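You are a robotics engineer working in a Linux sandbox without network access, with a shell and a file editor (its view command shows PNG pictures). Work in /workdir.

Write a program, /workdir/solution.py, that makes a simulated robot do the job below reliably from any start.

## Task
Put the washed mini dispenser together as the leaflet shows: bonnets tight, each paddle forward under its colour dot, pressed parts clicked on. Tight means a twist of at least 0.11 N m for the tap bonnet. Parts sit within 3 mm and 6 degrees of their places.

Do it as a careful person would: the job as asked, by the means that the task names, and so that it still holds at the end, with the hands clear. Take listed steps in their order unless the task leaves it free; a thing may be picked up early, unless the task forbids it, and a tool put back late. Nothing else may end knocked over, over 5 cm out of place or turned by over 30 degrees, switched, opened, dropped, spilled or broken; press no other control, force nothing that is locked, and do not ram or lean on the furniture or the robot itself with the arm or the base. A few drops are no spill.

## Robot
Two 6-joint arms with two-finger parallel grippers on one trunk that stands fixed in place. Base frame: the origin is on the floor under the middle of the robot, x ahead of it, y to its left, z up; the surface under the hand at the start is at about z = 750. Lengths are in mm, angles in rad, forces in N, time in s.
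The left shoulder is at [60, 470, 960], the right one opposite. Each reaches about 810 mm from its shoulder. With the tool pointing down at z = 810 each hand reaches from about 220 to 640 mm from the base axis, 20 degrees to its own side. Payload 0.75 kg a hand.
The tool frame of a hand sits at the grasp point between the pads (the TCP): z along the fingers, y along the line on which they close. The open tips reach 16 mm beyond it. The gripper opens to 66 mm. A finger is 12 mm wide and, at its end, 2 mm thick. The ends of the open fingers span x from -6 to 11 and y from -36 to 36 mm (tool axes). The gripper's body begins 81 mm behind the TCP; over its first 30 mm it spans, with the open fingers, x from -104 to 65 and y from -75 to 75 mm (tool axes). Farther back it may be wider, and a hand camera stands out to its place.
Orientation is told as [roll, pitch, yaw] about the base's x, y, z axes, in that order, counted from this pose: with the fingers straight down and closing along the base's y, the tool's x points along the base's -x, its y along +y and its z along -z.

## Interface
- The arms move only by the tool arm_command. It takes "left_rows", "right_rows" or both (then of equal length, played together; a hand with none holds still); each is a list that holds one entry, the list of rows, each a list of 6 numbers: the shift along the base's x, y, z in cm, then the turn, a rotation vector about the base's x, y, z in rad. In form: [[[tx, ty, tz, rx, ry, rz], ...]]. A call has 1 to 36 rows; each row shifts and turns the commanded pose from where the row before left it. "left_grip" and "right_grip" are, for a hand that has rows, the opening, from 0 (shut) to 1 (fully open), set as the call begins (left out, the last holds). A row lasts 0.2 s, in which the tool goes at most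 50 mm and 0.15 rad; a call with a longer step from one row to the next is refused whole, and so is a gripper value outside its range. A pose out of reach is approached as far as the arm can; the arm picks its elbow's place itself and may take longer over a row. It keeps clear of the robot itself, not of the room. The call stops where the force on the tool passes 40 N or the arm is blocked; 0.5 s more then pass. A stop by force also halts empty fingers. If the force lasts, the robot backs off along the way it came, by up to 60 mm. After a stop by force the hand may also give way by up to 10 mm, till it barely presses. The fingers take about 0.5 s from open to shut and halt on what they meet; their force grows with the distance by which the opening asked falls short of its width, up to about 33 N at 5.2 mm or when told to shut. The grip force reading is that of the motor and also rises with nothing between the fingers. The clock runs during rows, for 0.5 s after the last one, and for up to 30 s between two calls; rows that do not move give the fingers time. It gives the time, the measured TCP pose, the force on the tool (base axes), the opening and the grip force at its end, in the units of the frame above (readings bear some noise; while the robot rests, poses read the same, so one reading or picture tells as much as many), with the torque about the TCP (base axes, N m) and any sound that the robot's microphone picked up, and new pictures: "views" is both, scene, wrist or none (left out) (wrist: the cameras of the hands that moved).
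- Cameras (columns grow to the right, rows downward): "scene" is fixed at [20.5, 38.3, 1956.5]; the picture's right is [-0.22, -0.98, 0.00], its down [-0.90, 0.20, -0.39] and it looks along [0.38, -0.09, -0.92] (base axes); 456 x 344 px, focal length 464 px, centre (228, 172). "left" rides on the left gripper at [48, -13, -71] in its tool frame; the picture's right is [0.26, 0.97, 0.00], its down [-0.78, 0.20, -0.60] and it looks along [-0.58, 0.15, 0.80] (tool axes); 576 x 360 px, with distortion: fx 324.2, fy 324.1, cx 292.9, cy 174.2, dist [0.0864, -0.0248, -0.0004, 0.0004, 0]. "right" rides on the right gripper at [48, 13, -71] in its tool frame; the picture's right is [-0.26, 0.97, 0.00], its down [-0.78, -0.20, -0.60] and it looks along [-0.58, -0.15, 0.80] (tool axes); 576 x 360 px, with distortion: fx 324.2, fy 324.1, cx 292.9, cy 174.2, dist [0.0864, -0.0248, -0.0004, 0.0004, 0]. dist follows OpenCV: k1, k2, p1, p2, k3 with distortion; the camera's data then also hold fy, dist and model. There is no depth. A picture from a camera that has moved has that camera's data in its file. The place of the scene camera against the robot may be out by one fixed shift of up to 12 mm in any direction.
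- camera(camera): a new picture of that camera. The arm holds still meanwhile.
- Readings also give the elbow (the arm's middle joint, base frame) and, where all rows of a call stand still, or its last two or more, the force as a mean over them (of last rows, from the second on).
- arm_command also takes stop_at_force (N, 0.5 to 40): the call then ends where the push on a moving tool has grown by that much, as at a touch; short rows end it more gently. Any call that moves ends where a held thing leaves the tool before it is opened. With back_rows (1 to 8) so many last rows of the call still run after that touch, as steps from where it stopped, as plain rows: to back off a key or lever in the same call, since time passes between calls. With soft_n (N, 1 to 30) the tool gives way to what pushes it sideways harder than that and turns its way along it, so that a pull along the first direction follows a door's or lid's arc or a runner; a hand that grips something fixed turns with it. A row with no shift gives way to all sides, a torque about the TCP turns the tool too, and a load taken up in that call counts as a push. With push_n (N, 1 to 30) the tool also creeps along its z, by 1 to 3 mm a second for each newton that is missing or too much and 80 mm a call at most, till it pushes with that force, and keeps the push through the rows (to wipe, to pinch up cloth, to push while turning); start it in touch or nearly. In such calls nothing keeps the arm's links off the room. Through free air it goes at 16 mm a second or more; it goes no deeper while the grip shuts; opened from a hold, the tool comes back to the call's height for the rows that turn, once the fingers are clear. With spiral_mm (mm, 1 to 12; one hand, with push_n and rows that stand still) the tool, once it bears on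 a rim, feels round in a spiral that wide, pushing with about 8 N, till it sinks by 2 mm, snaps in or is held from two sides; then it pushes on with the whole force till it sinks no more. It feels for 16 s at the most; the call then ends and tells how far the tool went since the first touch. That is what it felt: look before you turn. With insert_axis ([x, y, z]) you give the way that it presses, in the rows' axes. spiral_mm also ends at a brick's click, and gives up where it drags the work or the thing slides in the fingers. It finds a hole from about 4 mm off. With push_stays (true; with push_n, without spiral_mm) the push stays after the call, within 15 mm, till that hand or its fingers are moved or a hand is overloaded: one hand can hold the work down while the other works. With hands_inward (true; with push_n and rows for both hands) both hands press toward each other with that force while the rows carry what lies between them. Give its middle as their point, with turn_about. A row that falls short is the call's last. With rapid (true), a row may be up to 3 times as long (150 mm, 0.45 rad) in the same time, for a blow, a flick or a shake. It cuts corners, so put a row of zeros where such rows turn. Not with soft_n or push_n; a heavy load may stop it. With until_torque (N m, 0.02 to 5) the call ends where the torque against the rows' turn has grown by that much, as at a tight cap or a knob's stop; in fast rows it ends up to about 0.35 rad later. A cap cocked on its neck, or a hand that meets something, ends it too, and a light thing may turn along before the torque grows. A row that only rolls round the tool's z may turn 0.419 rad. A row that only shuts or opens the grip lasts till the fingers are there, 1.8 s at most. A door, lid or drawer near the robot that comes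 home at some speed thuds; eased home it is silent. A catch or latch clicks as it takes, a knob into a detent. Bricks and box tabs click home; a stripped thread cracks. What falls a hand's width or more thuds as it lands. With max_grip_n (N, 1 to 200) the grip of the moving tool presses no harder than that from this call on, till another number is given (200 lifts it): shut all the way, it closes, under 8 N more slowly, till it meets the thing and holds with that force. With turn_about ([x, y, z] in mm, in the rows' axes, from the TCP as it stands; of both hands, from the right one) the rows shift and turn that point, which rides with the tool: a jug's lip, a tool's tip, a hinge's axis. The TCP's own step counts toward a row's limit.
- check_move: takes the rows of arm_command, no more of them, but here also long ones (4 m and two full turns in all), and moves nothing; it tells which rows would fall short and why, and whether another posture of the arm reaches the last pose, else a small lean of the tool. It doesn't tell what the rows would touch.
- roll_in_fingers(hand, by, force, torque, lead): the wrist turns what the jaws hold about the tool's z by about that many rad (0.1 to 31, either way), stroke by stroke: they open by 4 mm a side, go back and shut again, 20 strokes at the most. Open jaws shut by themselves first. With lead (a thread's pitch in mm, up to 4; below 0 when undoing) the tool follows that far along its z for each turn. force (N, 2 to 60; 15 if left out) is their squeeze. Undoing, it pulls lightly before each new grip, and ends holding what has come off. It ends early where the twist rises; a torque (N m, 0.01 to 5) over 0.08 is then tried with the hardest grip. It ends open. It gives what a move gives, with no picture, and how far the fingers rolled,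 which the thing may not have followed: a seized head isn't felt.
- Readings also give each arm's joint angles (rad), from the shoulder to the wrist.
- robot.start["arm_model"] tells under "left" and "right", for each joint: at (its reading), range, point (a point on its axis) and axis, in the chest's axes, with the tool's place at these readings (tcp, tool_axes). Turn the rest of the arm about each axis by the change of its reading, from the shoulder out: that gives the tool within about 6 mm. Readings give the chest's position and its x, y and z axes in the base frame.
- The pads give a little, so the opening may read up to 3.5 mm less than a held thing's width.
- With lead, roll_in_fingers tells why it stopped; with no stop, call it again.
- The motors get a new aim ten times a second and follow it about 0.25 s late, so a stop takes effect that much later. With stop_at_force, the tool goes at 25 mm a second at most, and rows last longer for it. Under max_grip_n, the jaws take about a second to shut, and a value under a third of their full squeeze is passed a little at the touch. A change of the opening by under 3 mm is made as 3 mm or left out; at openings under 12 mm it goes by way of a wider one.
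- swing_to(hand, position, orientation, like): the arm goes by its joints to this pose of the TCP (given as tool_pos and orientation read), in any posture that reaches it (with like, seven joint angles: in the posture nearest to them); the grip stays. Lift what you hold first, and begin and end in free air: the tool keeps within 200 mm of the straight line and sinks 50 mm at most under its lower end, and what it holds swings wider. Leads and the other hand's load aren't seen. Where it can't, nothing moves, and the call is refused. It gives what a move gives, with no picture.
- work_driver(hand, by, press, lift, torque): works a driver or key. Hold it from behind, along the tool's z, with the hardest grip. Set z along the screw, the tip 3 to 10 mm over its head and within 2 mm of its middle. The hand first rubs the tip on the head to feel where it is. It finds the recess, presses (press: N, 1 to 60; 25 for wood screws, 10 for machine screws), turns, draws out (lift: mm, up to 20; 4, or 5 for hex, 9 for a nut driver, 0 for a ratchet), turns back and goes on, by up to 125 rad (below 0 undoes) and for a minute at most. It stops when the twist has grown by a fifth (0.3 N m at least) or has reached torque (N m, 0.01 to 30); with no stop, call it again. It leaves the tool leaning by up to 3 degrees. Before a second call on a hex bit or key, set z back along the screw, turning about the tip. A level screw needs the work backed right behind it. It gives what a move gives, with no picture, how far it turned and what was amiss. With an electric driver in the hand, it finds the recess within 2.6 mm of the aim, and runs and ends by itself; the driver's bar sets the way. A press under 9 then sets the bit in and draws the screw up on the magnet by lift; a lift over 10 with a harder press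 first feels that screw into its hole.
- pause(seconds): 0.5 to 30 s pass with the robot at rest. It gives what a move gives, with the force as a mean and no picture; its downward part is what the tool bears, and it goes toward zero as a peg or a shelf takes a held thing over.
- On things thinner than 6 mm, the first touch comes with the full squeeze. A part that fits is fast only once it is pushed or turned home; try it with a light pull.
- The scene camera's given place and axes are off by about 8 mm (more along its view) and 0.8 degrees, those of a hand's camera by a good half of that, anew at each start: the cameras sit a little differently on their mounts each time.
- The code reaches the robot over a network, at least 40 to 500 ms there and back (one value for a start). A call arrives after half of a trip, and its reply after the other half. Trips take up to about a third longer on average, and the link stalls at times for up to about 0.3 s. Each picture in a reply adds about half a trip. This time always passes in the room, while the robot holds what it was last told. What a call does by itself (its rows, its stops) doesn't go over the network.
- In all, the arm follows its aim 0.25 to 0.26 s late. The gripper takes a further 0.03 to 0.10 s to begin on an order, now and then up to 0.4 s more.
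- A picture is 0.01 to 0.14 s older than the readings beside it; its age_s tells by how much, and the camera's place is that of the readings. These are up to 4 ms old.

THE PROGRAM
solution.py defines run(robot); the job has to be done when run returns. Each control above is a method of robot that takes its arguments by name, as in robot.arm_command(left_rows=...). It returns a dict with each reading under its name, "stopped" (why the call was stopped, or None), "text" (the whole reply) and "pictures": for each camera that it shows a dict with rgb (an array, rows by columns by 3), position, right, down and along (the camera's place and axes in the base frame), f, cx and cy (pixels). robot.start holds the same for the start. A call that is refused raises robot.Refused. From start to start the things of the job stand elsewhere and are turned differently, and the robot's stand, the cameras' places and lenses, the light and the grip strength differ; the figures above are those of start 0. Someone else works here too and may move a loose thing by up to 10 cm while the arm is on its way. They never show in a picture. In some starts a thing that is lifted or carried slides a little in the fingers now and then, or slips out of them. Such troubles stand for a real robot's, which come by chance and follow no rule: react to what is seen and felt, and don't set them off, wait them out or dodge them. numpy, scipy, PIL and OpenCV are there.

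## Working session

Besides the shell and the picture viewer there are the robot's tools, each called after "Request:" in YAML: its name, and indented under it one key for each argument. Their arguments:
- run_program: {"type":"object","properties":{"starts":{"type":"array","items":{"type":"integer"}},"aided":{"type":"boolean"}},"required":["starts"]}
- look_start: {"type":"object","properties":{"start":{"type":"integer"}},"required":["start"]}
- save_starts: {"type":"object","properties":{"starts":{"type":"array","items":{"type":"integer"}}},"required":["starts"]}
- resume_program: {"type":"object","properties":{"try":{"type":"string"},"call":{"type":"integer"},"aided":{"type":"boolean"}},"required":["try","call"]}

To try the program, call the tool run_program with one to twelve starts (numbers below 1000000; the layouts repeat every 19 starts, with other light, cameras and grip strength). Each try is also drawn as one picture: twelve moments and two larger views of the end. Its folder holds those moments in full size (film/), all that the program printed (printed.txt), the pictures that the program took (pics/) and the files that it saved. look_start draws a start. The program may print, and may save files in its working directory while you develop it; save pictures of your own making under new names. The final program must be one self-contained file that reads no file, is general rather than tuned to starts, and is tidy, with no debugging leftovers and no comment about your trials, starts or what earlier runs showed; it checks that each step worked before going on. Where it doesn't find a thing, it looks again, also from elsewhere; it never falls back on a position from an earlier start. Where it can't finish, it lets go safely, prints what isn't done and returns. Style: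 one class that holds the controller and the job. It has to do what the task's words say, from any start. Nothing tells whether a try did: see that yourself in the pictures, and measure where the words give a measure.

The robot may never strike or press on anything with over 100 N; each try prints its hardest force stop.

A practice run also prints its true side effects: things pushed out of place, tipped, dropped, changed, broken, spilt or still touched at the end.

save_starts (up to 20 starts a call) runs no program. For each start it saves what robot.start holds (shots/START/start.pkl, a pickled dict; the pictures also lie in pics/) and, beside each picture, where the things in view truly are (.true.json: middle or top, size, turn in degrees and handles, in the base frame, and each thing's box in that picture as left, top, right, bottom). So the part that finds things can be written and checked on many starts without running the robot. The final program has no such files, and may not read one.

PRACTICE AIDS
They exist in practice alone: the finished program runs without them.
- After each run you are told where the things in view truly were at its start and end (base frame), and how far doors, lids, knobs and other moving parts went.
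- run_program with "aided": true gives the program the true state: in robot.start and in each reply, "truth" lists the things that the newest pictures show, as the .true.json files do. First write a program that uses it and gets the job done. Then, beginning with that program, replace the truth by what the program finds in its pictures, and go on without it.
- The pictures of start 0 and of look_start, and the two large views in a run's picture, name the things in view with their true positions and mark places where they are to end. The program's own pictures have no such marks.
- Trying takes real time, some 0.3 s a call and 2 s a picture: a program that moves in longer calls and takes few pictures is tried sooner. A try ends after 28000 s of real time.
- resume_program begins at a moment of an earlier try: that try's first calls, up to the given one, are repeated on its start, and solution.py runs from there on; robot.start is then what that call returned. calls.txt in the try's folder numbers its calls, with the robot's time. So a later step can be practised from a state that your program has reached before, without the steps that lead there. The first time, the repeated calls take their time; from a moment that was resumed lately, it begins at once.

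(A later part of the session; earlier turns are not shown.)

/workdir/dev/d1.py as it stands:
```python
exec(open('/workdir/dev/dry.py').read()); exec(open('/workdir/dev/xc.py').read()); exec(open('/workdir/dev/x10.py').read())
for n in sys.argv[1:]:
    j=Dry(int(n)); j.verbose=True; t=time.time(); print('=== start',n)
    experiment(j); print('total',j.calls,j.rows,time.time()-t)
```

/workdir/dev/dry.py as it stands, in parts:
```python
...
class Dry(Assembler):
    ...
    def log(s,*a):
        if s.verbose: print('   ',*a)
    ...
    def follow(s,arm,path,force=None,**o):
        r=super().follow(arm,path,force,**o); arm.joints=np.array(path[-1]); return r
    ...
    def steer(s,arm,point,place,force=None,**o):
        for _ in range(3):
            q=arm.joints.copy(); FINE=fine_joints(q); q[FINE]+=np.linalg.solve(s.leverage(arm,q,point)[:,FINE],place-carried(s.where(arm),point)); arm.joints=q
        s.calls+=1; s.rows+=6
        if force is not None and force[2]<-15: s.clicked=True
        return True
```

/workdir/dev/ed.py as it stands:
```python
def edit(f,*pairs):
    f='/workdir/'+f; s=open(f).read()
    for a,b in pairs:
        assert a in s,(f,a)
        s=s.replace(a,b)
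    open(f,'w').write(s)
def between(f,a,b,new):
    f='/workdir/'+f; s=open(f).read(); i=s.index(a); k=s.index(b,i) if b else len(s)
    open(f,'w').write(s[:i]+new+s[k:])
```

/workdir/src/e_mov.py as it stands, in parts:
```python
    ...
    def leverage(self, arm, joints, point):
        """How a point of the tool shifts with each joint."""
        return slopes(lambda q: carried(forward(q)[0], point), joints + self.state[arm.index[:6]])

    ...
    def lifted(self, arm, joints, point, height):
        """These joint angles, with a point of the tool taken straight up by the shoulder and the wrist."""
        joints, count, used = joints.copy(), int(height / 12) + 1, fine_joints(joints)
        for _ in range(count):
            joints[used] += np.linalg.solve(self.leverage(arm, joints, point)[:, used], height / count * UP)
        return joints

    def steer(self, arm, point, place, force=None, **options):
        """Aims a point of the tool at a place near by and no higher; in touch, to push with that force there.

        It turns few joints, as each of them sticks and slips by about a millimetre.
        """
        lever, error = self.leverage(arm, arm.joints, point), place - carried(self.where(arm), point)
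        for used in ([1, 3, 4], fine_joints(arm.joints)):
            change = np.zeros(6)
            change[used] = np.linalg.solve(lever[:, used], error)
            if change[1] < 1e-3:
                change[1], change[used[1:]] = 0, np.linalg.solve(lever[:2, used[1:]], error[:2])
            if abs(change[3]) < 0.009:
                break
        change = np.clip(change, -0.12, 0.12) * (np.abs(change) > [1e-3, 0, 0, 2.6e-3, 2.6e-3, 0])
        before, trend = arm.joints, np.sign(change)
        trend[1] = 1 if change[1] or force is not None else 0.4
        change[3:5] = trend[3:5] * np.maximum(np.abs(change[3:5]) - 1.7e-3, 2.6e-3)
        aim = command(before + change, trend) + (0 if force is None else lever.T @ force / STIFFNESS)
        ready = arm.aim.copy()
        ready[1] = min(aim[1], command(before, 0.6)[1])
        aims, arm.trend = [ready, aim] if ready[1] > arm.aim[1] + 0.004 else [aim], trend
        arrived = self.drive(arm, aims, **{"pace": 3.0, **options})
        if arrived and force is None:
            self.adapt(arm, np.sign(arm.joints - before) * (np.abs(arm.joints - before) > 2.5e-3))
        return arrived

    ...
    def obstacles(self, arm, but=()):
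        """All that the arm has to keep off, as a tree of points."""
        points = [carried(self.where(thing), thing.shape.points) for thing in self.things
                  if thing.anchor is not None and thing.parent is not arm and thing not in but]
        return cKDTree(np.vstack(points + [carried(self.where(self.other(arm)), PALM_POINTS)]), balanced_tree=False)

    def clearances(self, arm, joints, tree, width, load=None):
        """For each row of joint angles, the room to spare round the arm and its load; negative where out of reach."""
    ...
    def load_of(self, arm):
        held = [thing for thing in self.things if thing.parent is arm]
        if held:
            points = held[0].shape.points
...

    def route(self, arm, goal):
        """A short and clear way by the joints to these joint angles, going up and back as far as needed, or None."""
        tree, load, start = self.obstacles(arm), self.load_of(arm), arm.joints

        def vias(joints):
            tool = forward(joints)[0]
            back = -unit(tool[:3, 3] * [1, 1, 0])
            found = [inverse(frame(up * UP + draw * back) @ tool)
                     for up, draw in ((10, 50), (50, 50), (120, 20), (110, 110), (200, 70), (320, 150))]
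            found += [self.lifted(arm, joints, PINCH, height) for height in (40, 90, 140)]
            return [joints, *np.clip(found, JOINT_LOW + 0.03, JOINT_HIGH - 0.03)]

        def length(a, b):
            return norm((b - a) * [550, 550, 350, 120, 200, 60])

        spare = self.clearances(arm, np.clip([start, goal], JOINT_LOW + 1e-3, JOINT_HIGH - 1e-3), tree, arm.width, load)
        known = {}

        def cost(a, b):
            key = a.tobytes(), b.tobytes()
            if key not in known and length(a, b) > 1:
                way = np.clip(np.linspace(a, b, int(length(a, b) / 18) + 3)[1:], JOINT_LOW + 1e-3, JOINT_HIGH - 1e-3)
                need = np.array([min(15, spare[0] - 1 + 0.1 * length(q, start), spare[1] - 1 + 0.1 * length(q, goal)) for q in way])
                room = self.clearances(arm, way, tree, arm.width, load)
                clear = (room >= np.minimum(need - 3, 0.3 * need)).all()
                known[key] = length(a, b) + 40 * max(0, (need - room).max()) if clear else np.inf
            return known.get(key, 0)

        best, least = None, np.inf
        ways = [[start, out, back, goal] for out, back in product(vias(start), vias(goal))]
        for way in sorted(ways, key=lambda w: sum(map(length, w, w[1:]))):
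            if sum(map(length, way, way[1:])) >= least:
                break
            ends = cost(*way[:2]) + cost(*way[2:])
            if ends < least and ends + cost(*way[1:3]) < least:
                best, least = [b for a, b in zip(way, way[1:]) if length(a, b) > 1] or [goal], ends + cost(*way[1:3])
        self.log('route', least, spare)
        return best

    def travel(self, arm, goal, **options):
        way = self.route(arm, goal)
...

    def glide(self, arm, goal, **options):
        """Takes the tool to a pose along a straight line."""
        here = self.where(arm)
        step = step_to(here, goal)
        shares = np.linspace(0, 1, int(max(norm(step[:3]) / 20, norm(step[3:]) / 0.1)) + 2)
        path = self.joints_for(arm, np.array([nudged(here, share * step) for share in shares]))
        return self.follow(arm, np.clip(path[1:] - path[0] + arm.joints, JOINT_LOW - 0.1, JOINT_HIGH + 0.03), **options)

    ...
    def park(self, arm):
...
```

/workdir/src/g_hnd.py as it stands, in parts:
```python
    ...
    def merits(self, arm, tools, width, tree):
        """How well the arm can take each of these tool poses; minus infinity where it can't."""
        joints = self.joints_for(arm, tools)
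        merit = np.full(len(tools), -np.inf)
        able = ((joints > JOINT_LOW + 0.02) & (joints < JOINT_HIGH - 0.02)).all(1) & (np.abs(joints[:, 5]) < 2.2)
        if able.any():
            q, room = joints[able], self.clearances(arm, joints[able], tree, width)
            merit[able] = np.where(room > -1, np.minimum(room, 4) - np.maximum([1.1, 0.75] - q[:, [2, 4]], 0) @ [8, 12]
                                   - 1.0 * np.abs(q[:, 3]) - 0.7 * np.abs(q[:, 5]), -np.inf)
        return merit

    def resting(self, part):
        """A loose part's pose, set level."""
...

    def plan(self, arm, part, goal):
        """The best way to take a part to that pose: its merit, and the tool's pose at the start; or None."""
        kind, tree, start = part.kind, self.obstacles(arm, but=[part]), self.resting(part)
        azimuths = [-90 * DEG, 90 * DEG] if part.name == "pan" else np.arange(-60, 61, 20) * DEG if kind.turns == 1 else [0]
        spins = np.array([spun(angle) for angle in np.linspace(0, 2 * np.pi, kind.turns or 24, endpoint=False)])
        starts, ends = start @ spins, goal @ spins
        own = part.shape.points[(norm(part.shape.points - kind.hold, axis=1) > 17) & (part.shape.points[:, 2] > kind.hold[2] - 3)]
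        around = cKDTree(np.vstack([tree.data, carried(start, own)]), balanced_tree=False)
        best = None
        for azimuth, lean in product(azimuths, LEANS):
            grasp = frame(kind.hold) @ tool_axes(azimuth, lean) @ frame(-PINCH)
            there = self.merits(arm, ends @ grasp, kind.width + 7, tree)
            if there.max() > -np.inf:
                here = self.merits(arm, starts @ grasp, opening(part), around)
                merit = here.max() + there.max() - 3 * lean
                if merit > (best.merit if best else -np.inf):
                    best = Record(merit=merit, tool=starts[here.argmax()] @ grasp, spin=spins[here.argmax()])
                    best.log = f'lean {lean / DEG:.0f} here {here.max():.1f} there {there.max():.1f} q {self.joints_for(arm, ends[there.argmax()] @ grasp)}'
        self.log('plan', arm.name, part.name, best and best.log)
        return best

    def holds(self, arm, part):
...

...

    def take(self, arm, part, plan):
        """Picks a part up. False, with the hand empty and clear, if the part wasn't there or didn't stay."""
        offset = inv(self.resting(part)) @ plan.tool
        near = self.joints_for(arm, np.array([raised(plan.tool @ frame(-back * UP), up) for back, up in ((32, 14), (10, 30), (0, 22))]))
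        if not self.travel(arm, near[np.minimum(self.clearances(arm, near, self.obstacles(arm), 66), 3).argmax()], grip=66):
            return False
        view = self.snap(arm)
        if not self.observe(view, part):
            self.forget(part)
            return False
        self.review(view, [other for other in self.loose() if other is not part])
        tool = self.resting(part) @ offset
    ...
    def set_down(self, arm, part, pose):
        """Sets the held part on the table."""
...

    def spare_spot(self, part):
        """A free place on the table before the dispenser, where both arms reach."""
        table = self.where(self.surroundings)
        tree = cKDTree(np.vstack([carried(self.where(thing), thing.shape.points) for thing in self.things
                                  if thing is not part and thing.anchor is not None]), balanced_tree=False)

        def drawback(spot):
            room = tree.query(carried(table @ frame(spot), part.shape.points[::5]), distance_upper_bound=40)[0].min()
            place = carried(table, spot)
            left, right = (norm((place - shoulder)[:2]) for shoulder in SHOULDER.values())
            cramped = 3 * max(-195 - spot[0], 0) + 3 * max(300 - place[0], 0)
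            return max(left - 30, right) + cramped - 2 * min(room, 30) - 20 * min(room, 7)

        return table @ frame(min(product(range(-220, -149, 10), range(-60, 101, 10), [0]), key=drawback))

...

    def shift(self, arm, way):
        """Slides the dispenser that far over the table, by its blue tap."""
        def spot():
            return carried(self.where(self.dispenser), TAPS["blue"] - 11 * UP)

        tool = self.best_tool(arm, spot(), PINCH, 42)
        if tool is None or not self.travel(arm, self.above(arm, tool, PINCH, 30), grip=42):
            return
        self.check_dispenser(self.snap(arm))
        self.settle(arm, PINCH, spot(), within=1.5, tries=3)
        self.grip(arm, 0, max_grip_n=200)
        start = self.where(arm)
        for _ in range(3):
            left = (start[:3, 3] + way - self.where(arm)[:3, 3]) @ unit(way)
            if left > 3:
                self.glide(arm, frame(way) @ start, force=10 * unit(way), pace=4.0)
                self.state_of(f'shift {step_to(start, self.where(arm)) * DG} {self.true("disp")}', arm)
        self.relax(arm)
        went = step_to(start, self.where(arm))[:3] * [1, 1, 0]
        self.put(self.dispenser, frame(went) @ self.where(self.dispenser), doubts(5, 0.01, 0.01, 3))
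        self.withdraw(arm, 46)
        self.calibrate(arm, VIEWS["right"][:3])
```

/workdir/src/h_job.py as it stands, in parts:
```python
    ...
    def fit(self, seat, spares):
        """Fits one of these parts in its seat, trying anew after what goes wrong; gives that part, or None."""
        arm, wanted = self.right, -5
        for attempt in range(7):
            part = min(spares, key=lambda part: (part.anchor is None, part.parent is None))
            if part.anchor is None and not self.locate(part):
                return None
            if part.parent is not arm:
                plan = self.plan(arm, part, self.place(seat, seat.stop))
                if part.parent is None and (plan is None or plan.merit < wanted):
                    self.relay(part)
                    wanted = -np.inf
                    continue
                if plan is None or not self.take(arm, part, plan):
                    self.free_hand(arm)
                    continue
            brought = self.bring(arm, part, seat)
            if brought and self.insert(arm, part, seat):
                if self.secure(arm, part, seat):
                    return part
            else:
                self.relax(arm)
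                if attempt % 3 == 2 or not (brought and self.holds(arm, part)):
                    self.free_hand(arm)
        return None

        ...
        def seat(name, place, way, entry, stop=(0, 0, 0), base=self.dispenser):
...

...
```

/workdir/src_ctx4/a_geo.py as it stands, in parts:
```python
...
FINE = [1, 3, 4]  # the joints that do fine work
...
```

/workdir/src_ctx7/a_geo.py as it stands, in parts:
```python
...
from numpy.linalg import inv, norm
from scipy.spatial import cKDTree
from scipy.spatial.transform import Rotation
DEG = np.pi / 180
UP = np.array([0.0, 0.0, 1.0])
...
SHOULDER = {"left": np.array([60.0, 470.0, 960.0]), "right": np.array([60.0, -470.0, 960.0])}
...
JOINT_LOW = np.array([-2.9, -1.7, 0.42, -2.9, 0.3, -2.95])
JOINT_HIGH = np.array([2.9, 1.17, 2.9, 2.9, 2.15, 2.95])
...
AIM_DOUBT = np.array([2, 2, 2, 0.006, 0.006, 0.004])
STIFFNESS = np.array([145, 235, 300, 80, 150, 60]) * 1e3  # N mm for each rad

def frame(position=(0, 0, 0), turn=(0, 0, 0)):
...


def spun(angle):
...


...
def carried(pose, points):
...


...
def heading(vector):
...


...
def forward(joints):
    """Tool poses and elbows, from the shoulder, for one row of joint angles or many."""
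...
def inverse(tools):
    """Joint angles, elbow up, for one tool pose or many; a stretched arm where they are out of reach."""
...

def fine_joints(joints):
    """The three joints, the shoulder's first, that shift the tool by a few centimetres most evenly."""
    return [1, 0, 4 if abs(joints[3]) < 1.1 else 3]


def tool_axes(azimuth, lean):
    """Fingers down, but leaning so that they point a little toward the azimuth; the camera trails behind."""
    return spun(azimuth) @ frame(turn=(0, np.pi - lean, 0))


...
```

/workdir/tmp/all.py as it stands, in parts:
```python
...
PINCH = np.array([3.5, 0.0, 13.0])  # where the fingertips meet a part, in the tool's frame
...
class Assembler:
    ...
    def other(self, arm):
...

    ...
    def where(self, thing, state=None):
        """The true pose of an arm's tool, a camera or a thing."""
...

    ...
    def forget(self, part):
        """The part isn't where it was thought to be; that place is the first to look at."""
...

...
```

```bash
cd /workdir; cat > tmp/e.py <<'F'
exec(open('/workdir/dev/ed.py').read())
between('src/e_mov.py','    def route(','    def glide(','''    def route(self, arm, goal):
        """A short and clear way by the joints to these joint angles, and the least room at its corners; or None."""
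        tree, load, ends = self.obstacles(arm), self.load_of(arm), np.array([arm.joints, goal])

        def lengths(a, b):
            return norm((a[:, None] - b) * [550, 550, 350, 120, 200, 60], axis=2)

        def room(joints):
            return self.clearances(arm, np.clip(joints, JOINT_LOW + 1e-3, JOINT_HIGH - 1e-3), tree, arm.width, load)

        def lack(joints):
            """By how much the room falls short of a margin, which is less near the ends; infinite where it won't do."""
            there, need = room(joints), np.minimum((spare - 1 + 0.1 * lengths(joints, ends)).min(1), 15)
            return np.where(there >= np.minimum(need - 3, 0.3 * need), np.maximum(need - there, 0), np.inf)

        spare, corners = room(ends), []
        for joints in ends:
            tool = forward(joints)[0]
            radial = spun(heading(tool[:3, 3]))[:3, :3]
            corners += [inverse(frame(radial @ shift) @ tool) for shift in product((30, -15, -55, -130), (0, 90, -90), (15, 50, 115, 210, 320))]
            corners += [self.lifted(arm, joints, PINCH, height) for height in (20, 45, 90, 140)]
        corners = np.clip(corners, JOINT_LOW + 0.03, JOINT_HIGH - 0.03)
        nodes = np.vstack([ends, corners[(lack(corners) < 7) & (np.abs(corners[:, 3]) < 1.3)]])
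        length = lengths(nodes, nodes)
        cost, tested = 1.15 * length + 60, np.zeros(length.shape, bool)
        for _ in range(500):
            way, toward = [0], dijkstra(cost, indices=1, return_predecessors=True)[1]
            if toward[0] < 0:
                break
            while way[-1] != 1:
                way.append(toward[way[-1]])
            legs = [leg for leg in zip(way, way[1:]) if not tested[leg]]
            if not legs:
                self.log('route', _, len(way), round(sum(cost[leg] - length[leg] for leg in zip(way, way[1:]))), spare)
                return list(nodes[way[1:]]), min([20, *room(nodes[way])[1:-1]])
            a, b = min(legs, key=lambda leg: length[leg])
            short = lack(np.linspace(nodes[a], nodes[b], int(length[a, b] / 18) + 3)).max()
            cost[a, b] = cost[b, a] = length[a, b] + 30 + 25 * short
            tested[a, b] = tested[b, a] = True
        self.log('route NONE', _, spare)
        return None

    def travel(self, arm, goal, **options):
        way = self.route(arm, goal)
        return way is not None and self.follow(arm, way[0], pace=np.clip(2.2 * way[1], 12, 32), **options)

''')
edit('src/a_geo.py',("from scipy.spatial import cKDTree","from scipy.sparse.csgraph import dijkstra\nfrom scipy.spatial import cKDTree"))
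between('src/a_geo.py','def fine_joints','def tool_axes','')
edit('src/a_geo.py',("STIFFNESS =","FINE = [1, 0, 4]  # the three joints that shift the tool by a few centimetres most evenly\nSTIFFNESS ="))
edit('src/e_mov.py',("""        joints, count, used = joints.copy(), int(height / 12) + 1, fine_joints(joints)
""","""        joints, count = joints.copy(), int(height / 12) + 1
"""),("joints[used] += np.linalg.solve(self.leverage(arm, joints, point)[:, used], height / count * UP)","joints[FINE] += np.linalg.solve(self.leverage(arm, joints, point)[:, FINE], height / count * UP)"),
("for used in ([1, 3, 4], fine_joints(arm.joints)):","for used in ([1, 3, 4], FINE):"))
edit('dev/dry.py',("FINE=fine_joints(q); ",""))
edit('src/g_hnd.py',("""        able = ((joints > JOINT_LOW + 0.02) & (joints < JOINT_HIGH - 0.02)).all(1) & (np.abs(joints[:, 5]) < 2.2)
""","""        able = ((joints > WORK_LOW) & (joints < WORK_HIGH)).all(1)
"""),
("""    def plan(self, arm, part, goal):
        \"\"\"The best way to take a part to that pose: its merit, and the tool's pose at the start; or None.\"\"\"
        kind, tree, start = part.kind, self.obstacles(arm, but=[part]), self.resting(part)
""","""    def plan(self, arm, part, start, goal):
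        \"\"\"The best way to take a part from one pose to another: the tool's pose at the start, and its merit.\"\"\"
        kind, tree = part.kind, self.obstacles(arm, but=[part])
"""),("        best = None\n        for azimuth","        best = Record(merit=-np.inf, log=None)\n        for azimuth"),
("if merit > (best.merit if best else -np.inf):","if merit > best.merit:"),
("best = Record(merit=merit, tool=starts","best = Record(merit=merit, arm=arm, tool=starts"),
("part.name, best and best.log)","part.name, best.log)"),
("def take(self, arm, part, plan):","def take(self, part, plan):"),
("        offset = inv(self.resting(part)) @ plan.tool\n","        arm, offset = plan.arm, inv(self.resting(part)) @ plan.tool\n"))
edit('src/a_geo.py',("SLIP =","WORK_LOW, WORK_HIGH = np.array([[-2.8, -1.6, 0.44, -0.95, 0.42, -2.2], [2.8, 1.15, 2.8, 0.95, 2.13, 2.2]])  # for fine work\nSLIP ="))
between('src/g_hnd.py','    def spare_spot(','    def shift(','''    def spare_spot(self, part, yaw=0.0):
        """A free place on the table before the dispenser, where both arms reach."""
        table, points = self.where(self.surroundings), carried(spun(yaw), part.shape.points[::5])
        tree = cKDTree(np.vstack([carried(self.where(thing), thing.shape.points) for thing in self.things
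                                  if thing is not part and thing.anchor is not None]), balanced_tree=False)

        def drawback(spot):
            place, room = carried(table, spot), tree.query(carried(table, points + spot), distance_upper_bound=40)[0].min()
            left, right = (norm((place - shoulder)[:2]) for shoulder in SHOULDER.values())
            cramped = 3 * max(-195 - spot[0], 0) + 3 * max(300 - place[0], 0)
            return max(left - 30, right) + cramped - 2 * min(room, 30) - 20 * min(room, 7)

        return table @ frame(min(product(range(-220, -149, 5), range(-60, 101, 10), [0]), key=drawback), yaw * UP)

    def free_hand(self, arm, spot=None):
        """Sets down what the hand still holds, or notes that it is gone."""
        for part in (part for part in self.parts if part.parent is arm):
            if self.holds(arm, part):
                self.set_down(arm, part, self.spare_spot(part) if spot is None else spot)
            else:
                self.forget(part)

    def relay(self, part, goal):
        """Sets a part down where the right hand can best take it to its goal."""
        spot = max((self.spare_spot(part, yaw * DEG) for yaw in ((0, 10, 20, 30) if part.kind.turns else [0])),
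                   key=lambda spot: self.plan(self.right, part, spot, goal).merit)
        plan = max((self.plan(arm, part, self.resting(part), spot) for arm in (self.left, self.right)), key=lambda plan: plan.merit)
        if plan.merit > -np.inf and self.park(self.other(plan.arm)):
            self.take(part, plan)
            self.free_hand(plan.arm, spot)
            self.park(self.left)

''')
edit('src/h_job.py',("""                plan = self.plan(arm, part, self.place(seat, seat.stop))
                if part.parent is None and (plan is None or plan.merit < wanted):
                    self.relay(part)
                    wanted = -np.inf
                    continue
                if plan is None or not self.take(arm, part, plan):
""","""                plan = self.plan(arm, part, self.resting(part), self.place(seat, seat.stop))
                if part.parent is None and plan.merit <= wanted:
                    self.relay(part, self.place(seat, seat.stop))
                    wanted = -np.inf
                    continue
                if plan.merit == -np.inf or not self.take(part, plan):
"""))
F
python3 tmp/e.py; python3 dev/d1.py 7 > tmp/dry7.txt 2>&1 & python3 dev/d1.py 8 > tmp/dry8.txt 2>&1; wait; grep -h "route\|STEP\|FAIL\|total\|Error" tmp/dry7.txt | tr '\n' ';' | sed 's/  */ /g'; echo;  grep -h "route\|STEP\|FAIL\|total\|Error" tmp/dry8.txt | tr '\n' ';' | sed 's/  */ /g'
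```

```text
 route 1 2 30 [20. 20.]; route 1 2 30 [20. 20.]; route 1 2 30 [20. 20.]; route 1 2 30 [20. 20.]; route 1 2 30 [20. 20.]; route 1 2 30 [20. 20.]; route 1 2 30 [20. 20.]; route 1 2 30 [20. 20.]; route 1 2 30 [20. 20.]; route 1 2 30 [20. 20.]; route 1 2 30 [20. 20.]; route 1 2 30 [20. 20.]; route 1 2 30 [20. 20.]; STEP 0 baffle; route 1 2 30 [20. 20.]; route 139 5 120 [16.82 6.19]; route 3 3 90 [-0.67 20. ]; route 4 3 60 [20. 20.]; route 126 5 120 [20. 13.32]; route 1 2 30 [12.24 3.27]; STEP 1 collar; route 4 3 65 [12.75 20. ]; route 1 2 30 [20. 20.]; route 122 5 246 [20. 5.42]; route 10 3 253 [ 4.92 20. ]; route 6 3 60 [20. 17.7]; route 131 4 90 [18.79 20. ]; STEP 2 spike; route 1 2 222 [15.92 20. ]; route 1 2 30 [20. 20.]; route 33 4 157 [20. 8.75]; route 27 3 73 [ 9.33 20. ]; route 5 3 60 [20. 20.]; route 54 4 130 [20. 20.]; STEP 3 filter; route 1 2 30 [20. 20.]; route 1 2 30 [20. 20.]; route 90 4 208 [20. 8.86]; route 18 3 79 [ 9.27 20. ]; route 12 4 90 [20. 20.]; route 106 4 142 [19.43 20. ]; STEP 4 pan; route 14 4 137 [20. 20.]; route 321 4 106 [20. 5.62]; route 49 4 191 [-1.1 -8.25]; STEP 5 grille; route 177 4 90 [20. 20.]; route 344 4 102 [20. -0.98]; route 1 2 31 [-1.84 -1.27]; route 1 2 30 [-1.12 -0.98]; route 1 2 31 [-1.84 -1.27]; route 1 2 30 [-1.12 -0.98]; route 1 2 31 [-1.84 -1.27]; route 1 2 30 [-1.12 -0.98]; route 1 2 31 [-1.84 -1.27]; route 1 2 30 [-1.12 -0.98]; route 1 2 31 [-1.84 -1.27]; route 1 2 30 [-1.12 -0.98]; route 1 2 31 [-1.84 -1.27]; route 1 2 30 [-1.12 -0.98]; FAILED 5;total 316 2236 129.0671648979187;
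 route 1 2 30 [20. 20.]; route 1 2 30 [20. 20.]; route 1 2 30 [20. 20.]; route 1 2 30 [20. 20.]; route 1 2 30 [20. 20.]; route 1 2 30 [20. 20.]; route 1 2 30 [20. 20.]; route 1 2 30 [20. 20.]; route 1 2 30 [20. 20.]; route 1 2 30 [20. 20.]; route 1 2 30 [20. 20.]; route 1 2 30 [20. 20.]; route 1 2 30 [20. 20.]; route 1 2 30 [20. 6.07]; route 1 2 106 [16.93 20. ]; route 1 2 30 [20. 20.]; route 1 2 30 [20. 20.]; STEP 0 baffle; route 1 2 30 [20. 20.]; route 1 2 30 [20. 20.]; route NONE 499 [20. 5.33]; route 1 2 30 [20. 20.]; FAILED 0;total 47 449 58.06345462799072;
```

```bash
cd /workdir; cat > tmp/e.py <<'F'
exec(open('/workdir/dev/ed.py').read())
edit('src/e_mov.py',("""            short = lack(np.linspace(nodes[a], nodes[b], int(length[a, b] / 18) + 3)).max()
            cost[a, b] = cost[b, a] = length[a, b] + 30 + 25 * short
            tested[a, b] = tested[b, a] = True
""","""            steps = np.linspace(nodes[a], nodes[b], int(length[a, b] / 18) + 3)
            short = lack(steps)
            cost[a, b] = cost[b, a] = length[a, b] + 30 + 25 * short.max()
            tested[a, b] = tested[b, a] = True
            if short.max() > 5:  # other legs that pass near the same place are likely no better
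                apart = lengths(nodes, steps[short == short.max()])
                detour = (apart[:, None] + apart).min(2) - length
                cost += ~tested * (detour * (detour + 2 * length) < 70 ** 2) * 60
"""))
F
python3 tmp/e.py; python3 dev/d1.py 7 > tmp/dry7.txt 2>&1 & python3 dev/d1.py 8 > tmp/dry8.txt 2>&1; wait; for n in 7 8; do grep -h "route\|STEP\|FAIL\|total\|Error" tmp/dry$n.txt | grep -v "route 1 2 30" | tr '\n' ';' | sed 's/  */ /g'; echo; done; grep -A32 "STEP 4" tmp/dry7.txt
```

```text
 STEP 0 baffle; route 36 5 120 [16.82 6.19]; route 5 3 70 [-0.67 20. ]; route 3 3 60 [20. 20.]; route 26 4 116 [20. 13.32]; STEP 1 collar; route 5 3 60 [12.75 20. ]; route 19 4 90 [20. 5.42]; route 6 4 90 [ 4.92 20. ]; route 4 3 60 [20. 17.7]; route 32 5 120 [18.79 20. ]; STEP 2 spike; route 1 2 222 [15.92 20. ]; route 14 4 90 [20. 8.75]; route 7 3 60 [ 9.33 20. ]; route 3 3 60 [20. 20.]; route 9 4 130 [20. 20.]; STEP 3 filter; route 19 5 120 [20. 8.86]; route 6 3 60 [ 9.27 20. ]; route 3 3 248 [20. 20.]; route 20 4 90 [19.43 20. ]; STEP 4 pan; route 3 3 60 [20. 20.]; route 51 5 156 [20. 5.62]; route 24 4 112 [-1.1 -8.25]; STEP 5 grille; route 30 4 90 [20. 20.]; route 51 4 294 [20. -0.98]; route 1 2 31 [-1.84 -1.27]; route 1 2 31 [-1.84 -1.27]; route 1 2 31 [-1.84 -1.27]; route 1 2 31 [-1.84 -1.27]; route 1 2 31 [-1.84 -1.27]; route 1 2 31 [-1.84 -1.27]; FAILED 5;total 318 2259 47.34233355522156;
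 route 1 2 106 [16.93 20. ]; STEP 0 baffle; route 58 4 90 [20. 5.33]; route 5 4 90 [10.49 20. ]; route 6 3 193 [20. 20.]; route 48 4 313 [12.62 13.35]; STEP 1 collar; route 3 3 60 [12.76 20. ]; route 16 4 157 [20. 2.1]; route 8 4 119 [ 7.53 20. ]; route 5 3 252 [20. 15.22]; route 28 6 150 [ 2.31 20. ]; STEP 2 spike; route 1 2 250 [13.98 20. ]; route 15 3 80 [20. 4.55]; route 3 3 79 [-0.27 20. ]; route 5 3 60 [20. 20.]; route 15 4 90 [20. 20.]; STEP 3 filter; route 12 3 269 [20. 2.87]; route 5 3 60 [-0.72 20. ]; route 5 3 107 [20. 20.]; route 18 4 227 [20. 20.]; STEP 4 pan; route 13 3 60 [20. 10.97]; route 3 3 127 [20. 20.]; route 50 4 104 [20. 5.79]; route 8 3 60 [-1.06 10.45]; STEP 5 grille; route 35 4 148 [20. 20.]; route 56 4 108 [20. -0.55]; route 1 2 33 [-2.33 20. ]; route 1 2 126 [20. 5.76]; STEP 6 plunger; route 14 4 90 [ 7.16 20. ]; route 6 3 218 [20. 20.]; STEP 7 plunger; route 10 3 213 [20. 20.]; route 3 3 64 [20. 20.]; STEP 8 spring; route 3 3 71 [17.39 20. ]; route 27 4 90 [20. 20.]; STEP 9 spring; route 7 3 60 [19.45 20. ]; route 5 3 60 [20. 20.]; STEP 10 bonnet; route 3 3 60 [14.86 20. ]; route 23 4 90 [20. 3.34]; STEP 11 bonnet; route 18 3 60 [19.55 20. ]; route 7 3 132 [20. 3.38]; STEP 12 red paddle; route 3 3 60 [15.92 20. ]; route 10 3 164 [20. 10.57]; route 4 3 60 [ 8.98 20. ]; route 7 3 60 [16.22 20. ]; STEP 13 blue paddle; route 14 3 60 [12.58 20. ]; route 3 3 60 [20. 20.];total 561 5225 56.81598353385925;
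    STEP 4 pan
    displaced [0. 0. 0.]
    displaced [0. 0. 0.]
    plan right pan lean 0 here 3.1 there 3.6 q [ 1.02  0.68  1.47  0.    0.99 -0.61]
    route 3 3 60 [20. 20.]
    at grasp [ 0.  0.  0.  0.  0. -0.]
    width 1.7999999999999998 0.1
    spin merit 3.574562559898298
    route 51 5 156 [20.    5.62]
    let go [-25.98   0.03   0.03   0.     0.    -0.  ] 
    misfit pan [-25.98   0.03   0.03   0.     0.    -0.  ]  
    tool merit 3.2640702154596672 [ 1.23  0.68  1.68 -0.93  0.84  1.98] 38.00000000000001
    route 24 4 112 [-1.1  -8.25]
    misfit pan [0. 0. 0. 0. 0. 0.]  
    misfit pan [0. 0. 0. 0. 0. 0.]  
    STEP 5 grille
    plan right grille None
    plan right grille None
    plan right grille None
    plan right grille None
    plan right grille None
    plan left grille None
    plan right grille lean 0 here 3.7 there 2.5 q [ 1.07  0.79  1.32  0.    1.04 -2.13]
    route 30 4 90 [20. 20.]
    at grasp [-0. -0.  0. -0.  0. -0.]
    width 6.4 0.1
    spin merit 2.511088912502931
    route 51 4 294 [20.   -0.98]
    plan right grille None
    plan right grille None
    plan right grille None
    plan right grille None
    plan right grille None
```

```bash
cd /workdir; ls; wc -l src/*.py dev/*.py
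```

```text
dev
pics
runs
shots
solution.py
src
src_ctx3
src_ctx4
src_ctx6
src_ctx7
start0
tmp
   173 src/a_geo.py
   160 src/b_mod.py
   168 src/c_vis.py
   167 src/d_est.py
   242 src/e_mov.py
   165 src/f_fnd.py
   194 src/g_hnd.py
   242 src/h_job.py
    11 dev/b1.py
   105 dev/ba.py
    27 dev/c1.py
    11 dev/cp.py
    17 dev/crop.py
     4 dev/d1.py
    10 dev/d2.py
    12 dev/d3.py
     8 dev/d4.py
    13 dev/d5.py
    85 dev/devkit.py
    64 dev/dry.py
     9 dev/ed.py
    54 dev/edge.py
    69 dev/fing.py
    26 dev/geo.py
     8 dev/k1.py
     9 dev/k2.py
     7 dev/k3.py
    16 dev/k4.py
     7 dev/k5.py
    10 dev/k6.py
    36 dev/k7.py
    12 dev/k8.py
    22 dev/k9.py
    15 dev/lag.py
    96 dev/lib0.py
    31 dev/load.py
    20 dev/m1.py
    63 dev/m2.py
    16 dev/m3.py
    11 dev/m4.py
   114 dev/m5.py
    10 dev/s1.py
    13 dev/s2.py
    15 dev/s3.py
    16 dev/sfit.py
    20 dev/sheet.py
    12 dev/t1.py
    17 dev/t10.py
    15 dev/t11.py
    13 dev/t12.py
    17 dev/t13.py
    20 dev/t14.py
    19 dev/t15.py
    16 dev/t16.py
    20 dev/t17.py
    15 dev/t2.py
    29 dev/t3.py
    12 dev/t4.py
    15 dev/t5.py
    41 dev/t6.py
    27 dev/t7.py
    18 dev/t8.py
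    16 dev/t9.py
     7 dev/tr.py
    45 dev/x1.py
     5 dev/x10.py
     4 dev/x11.py
    25 dev/x12.py
    39 dev/x2.py
    15 dev/x3.py
    35 dev/x4.py
    46 dev/x5.py
    11 dev/x6.py
    16 dev/x7.py
    14 dev/x8.py
    10 dev/x9.py
    11 dev/xc.py
  3208 total
```

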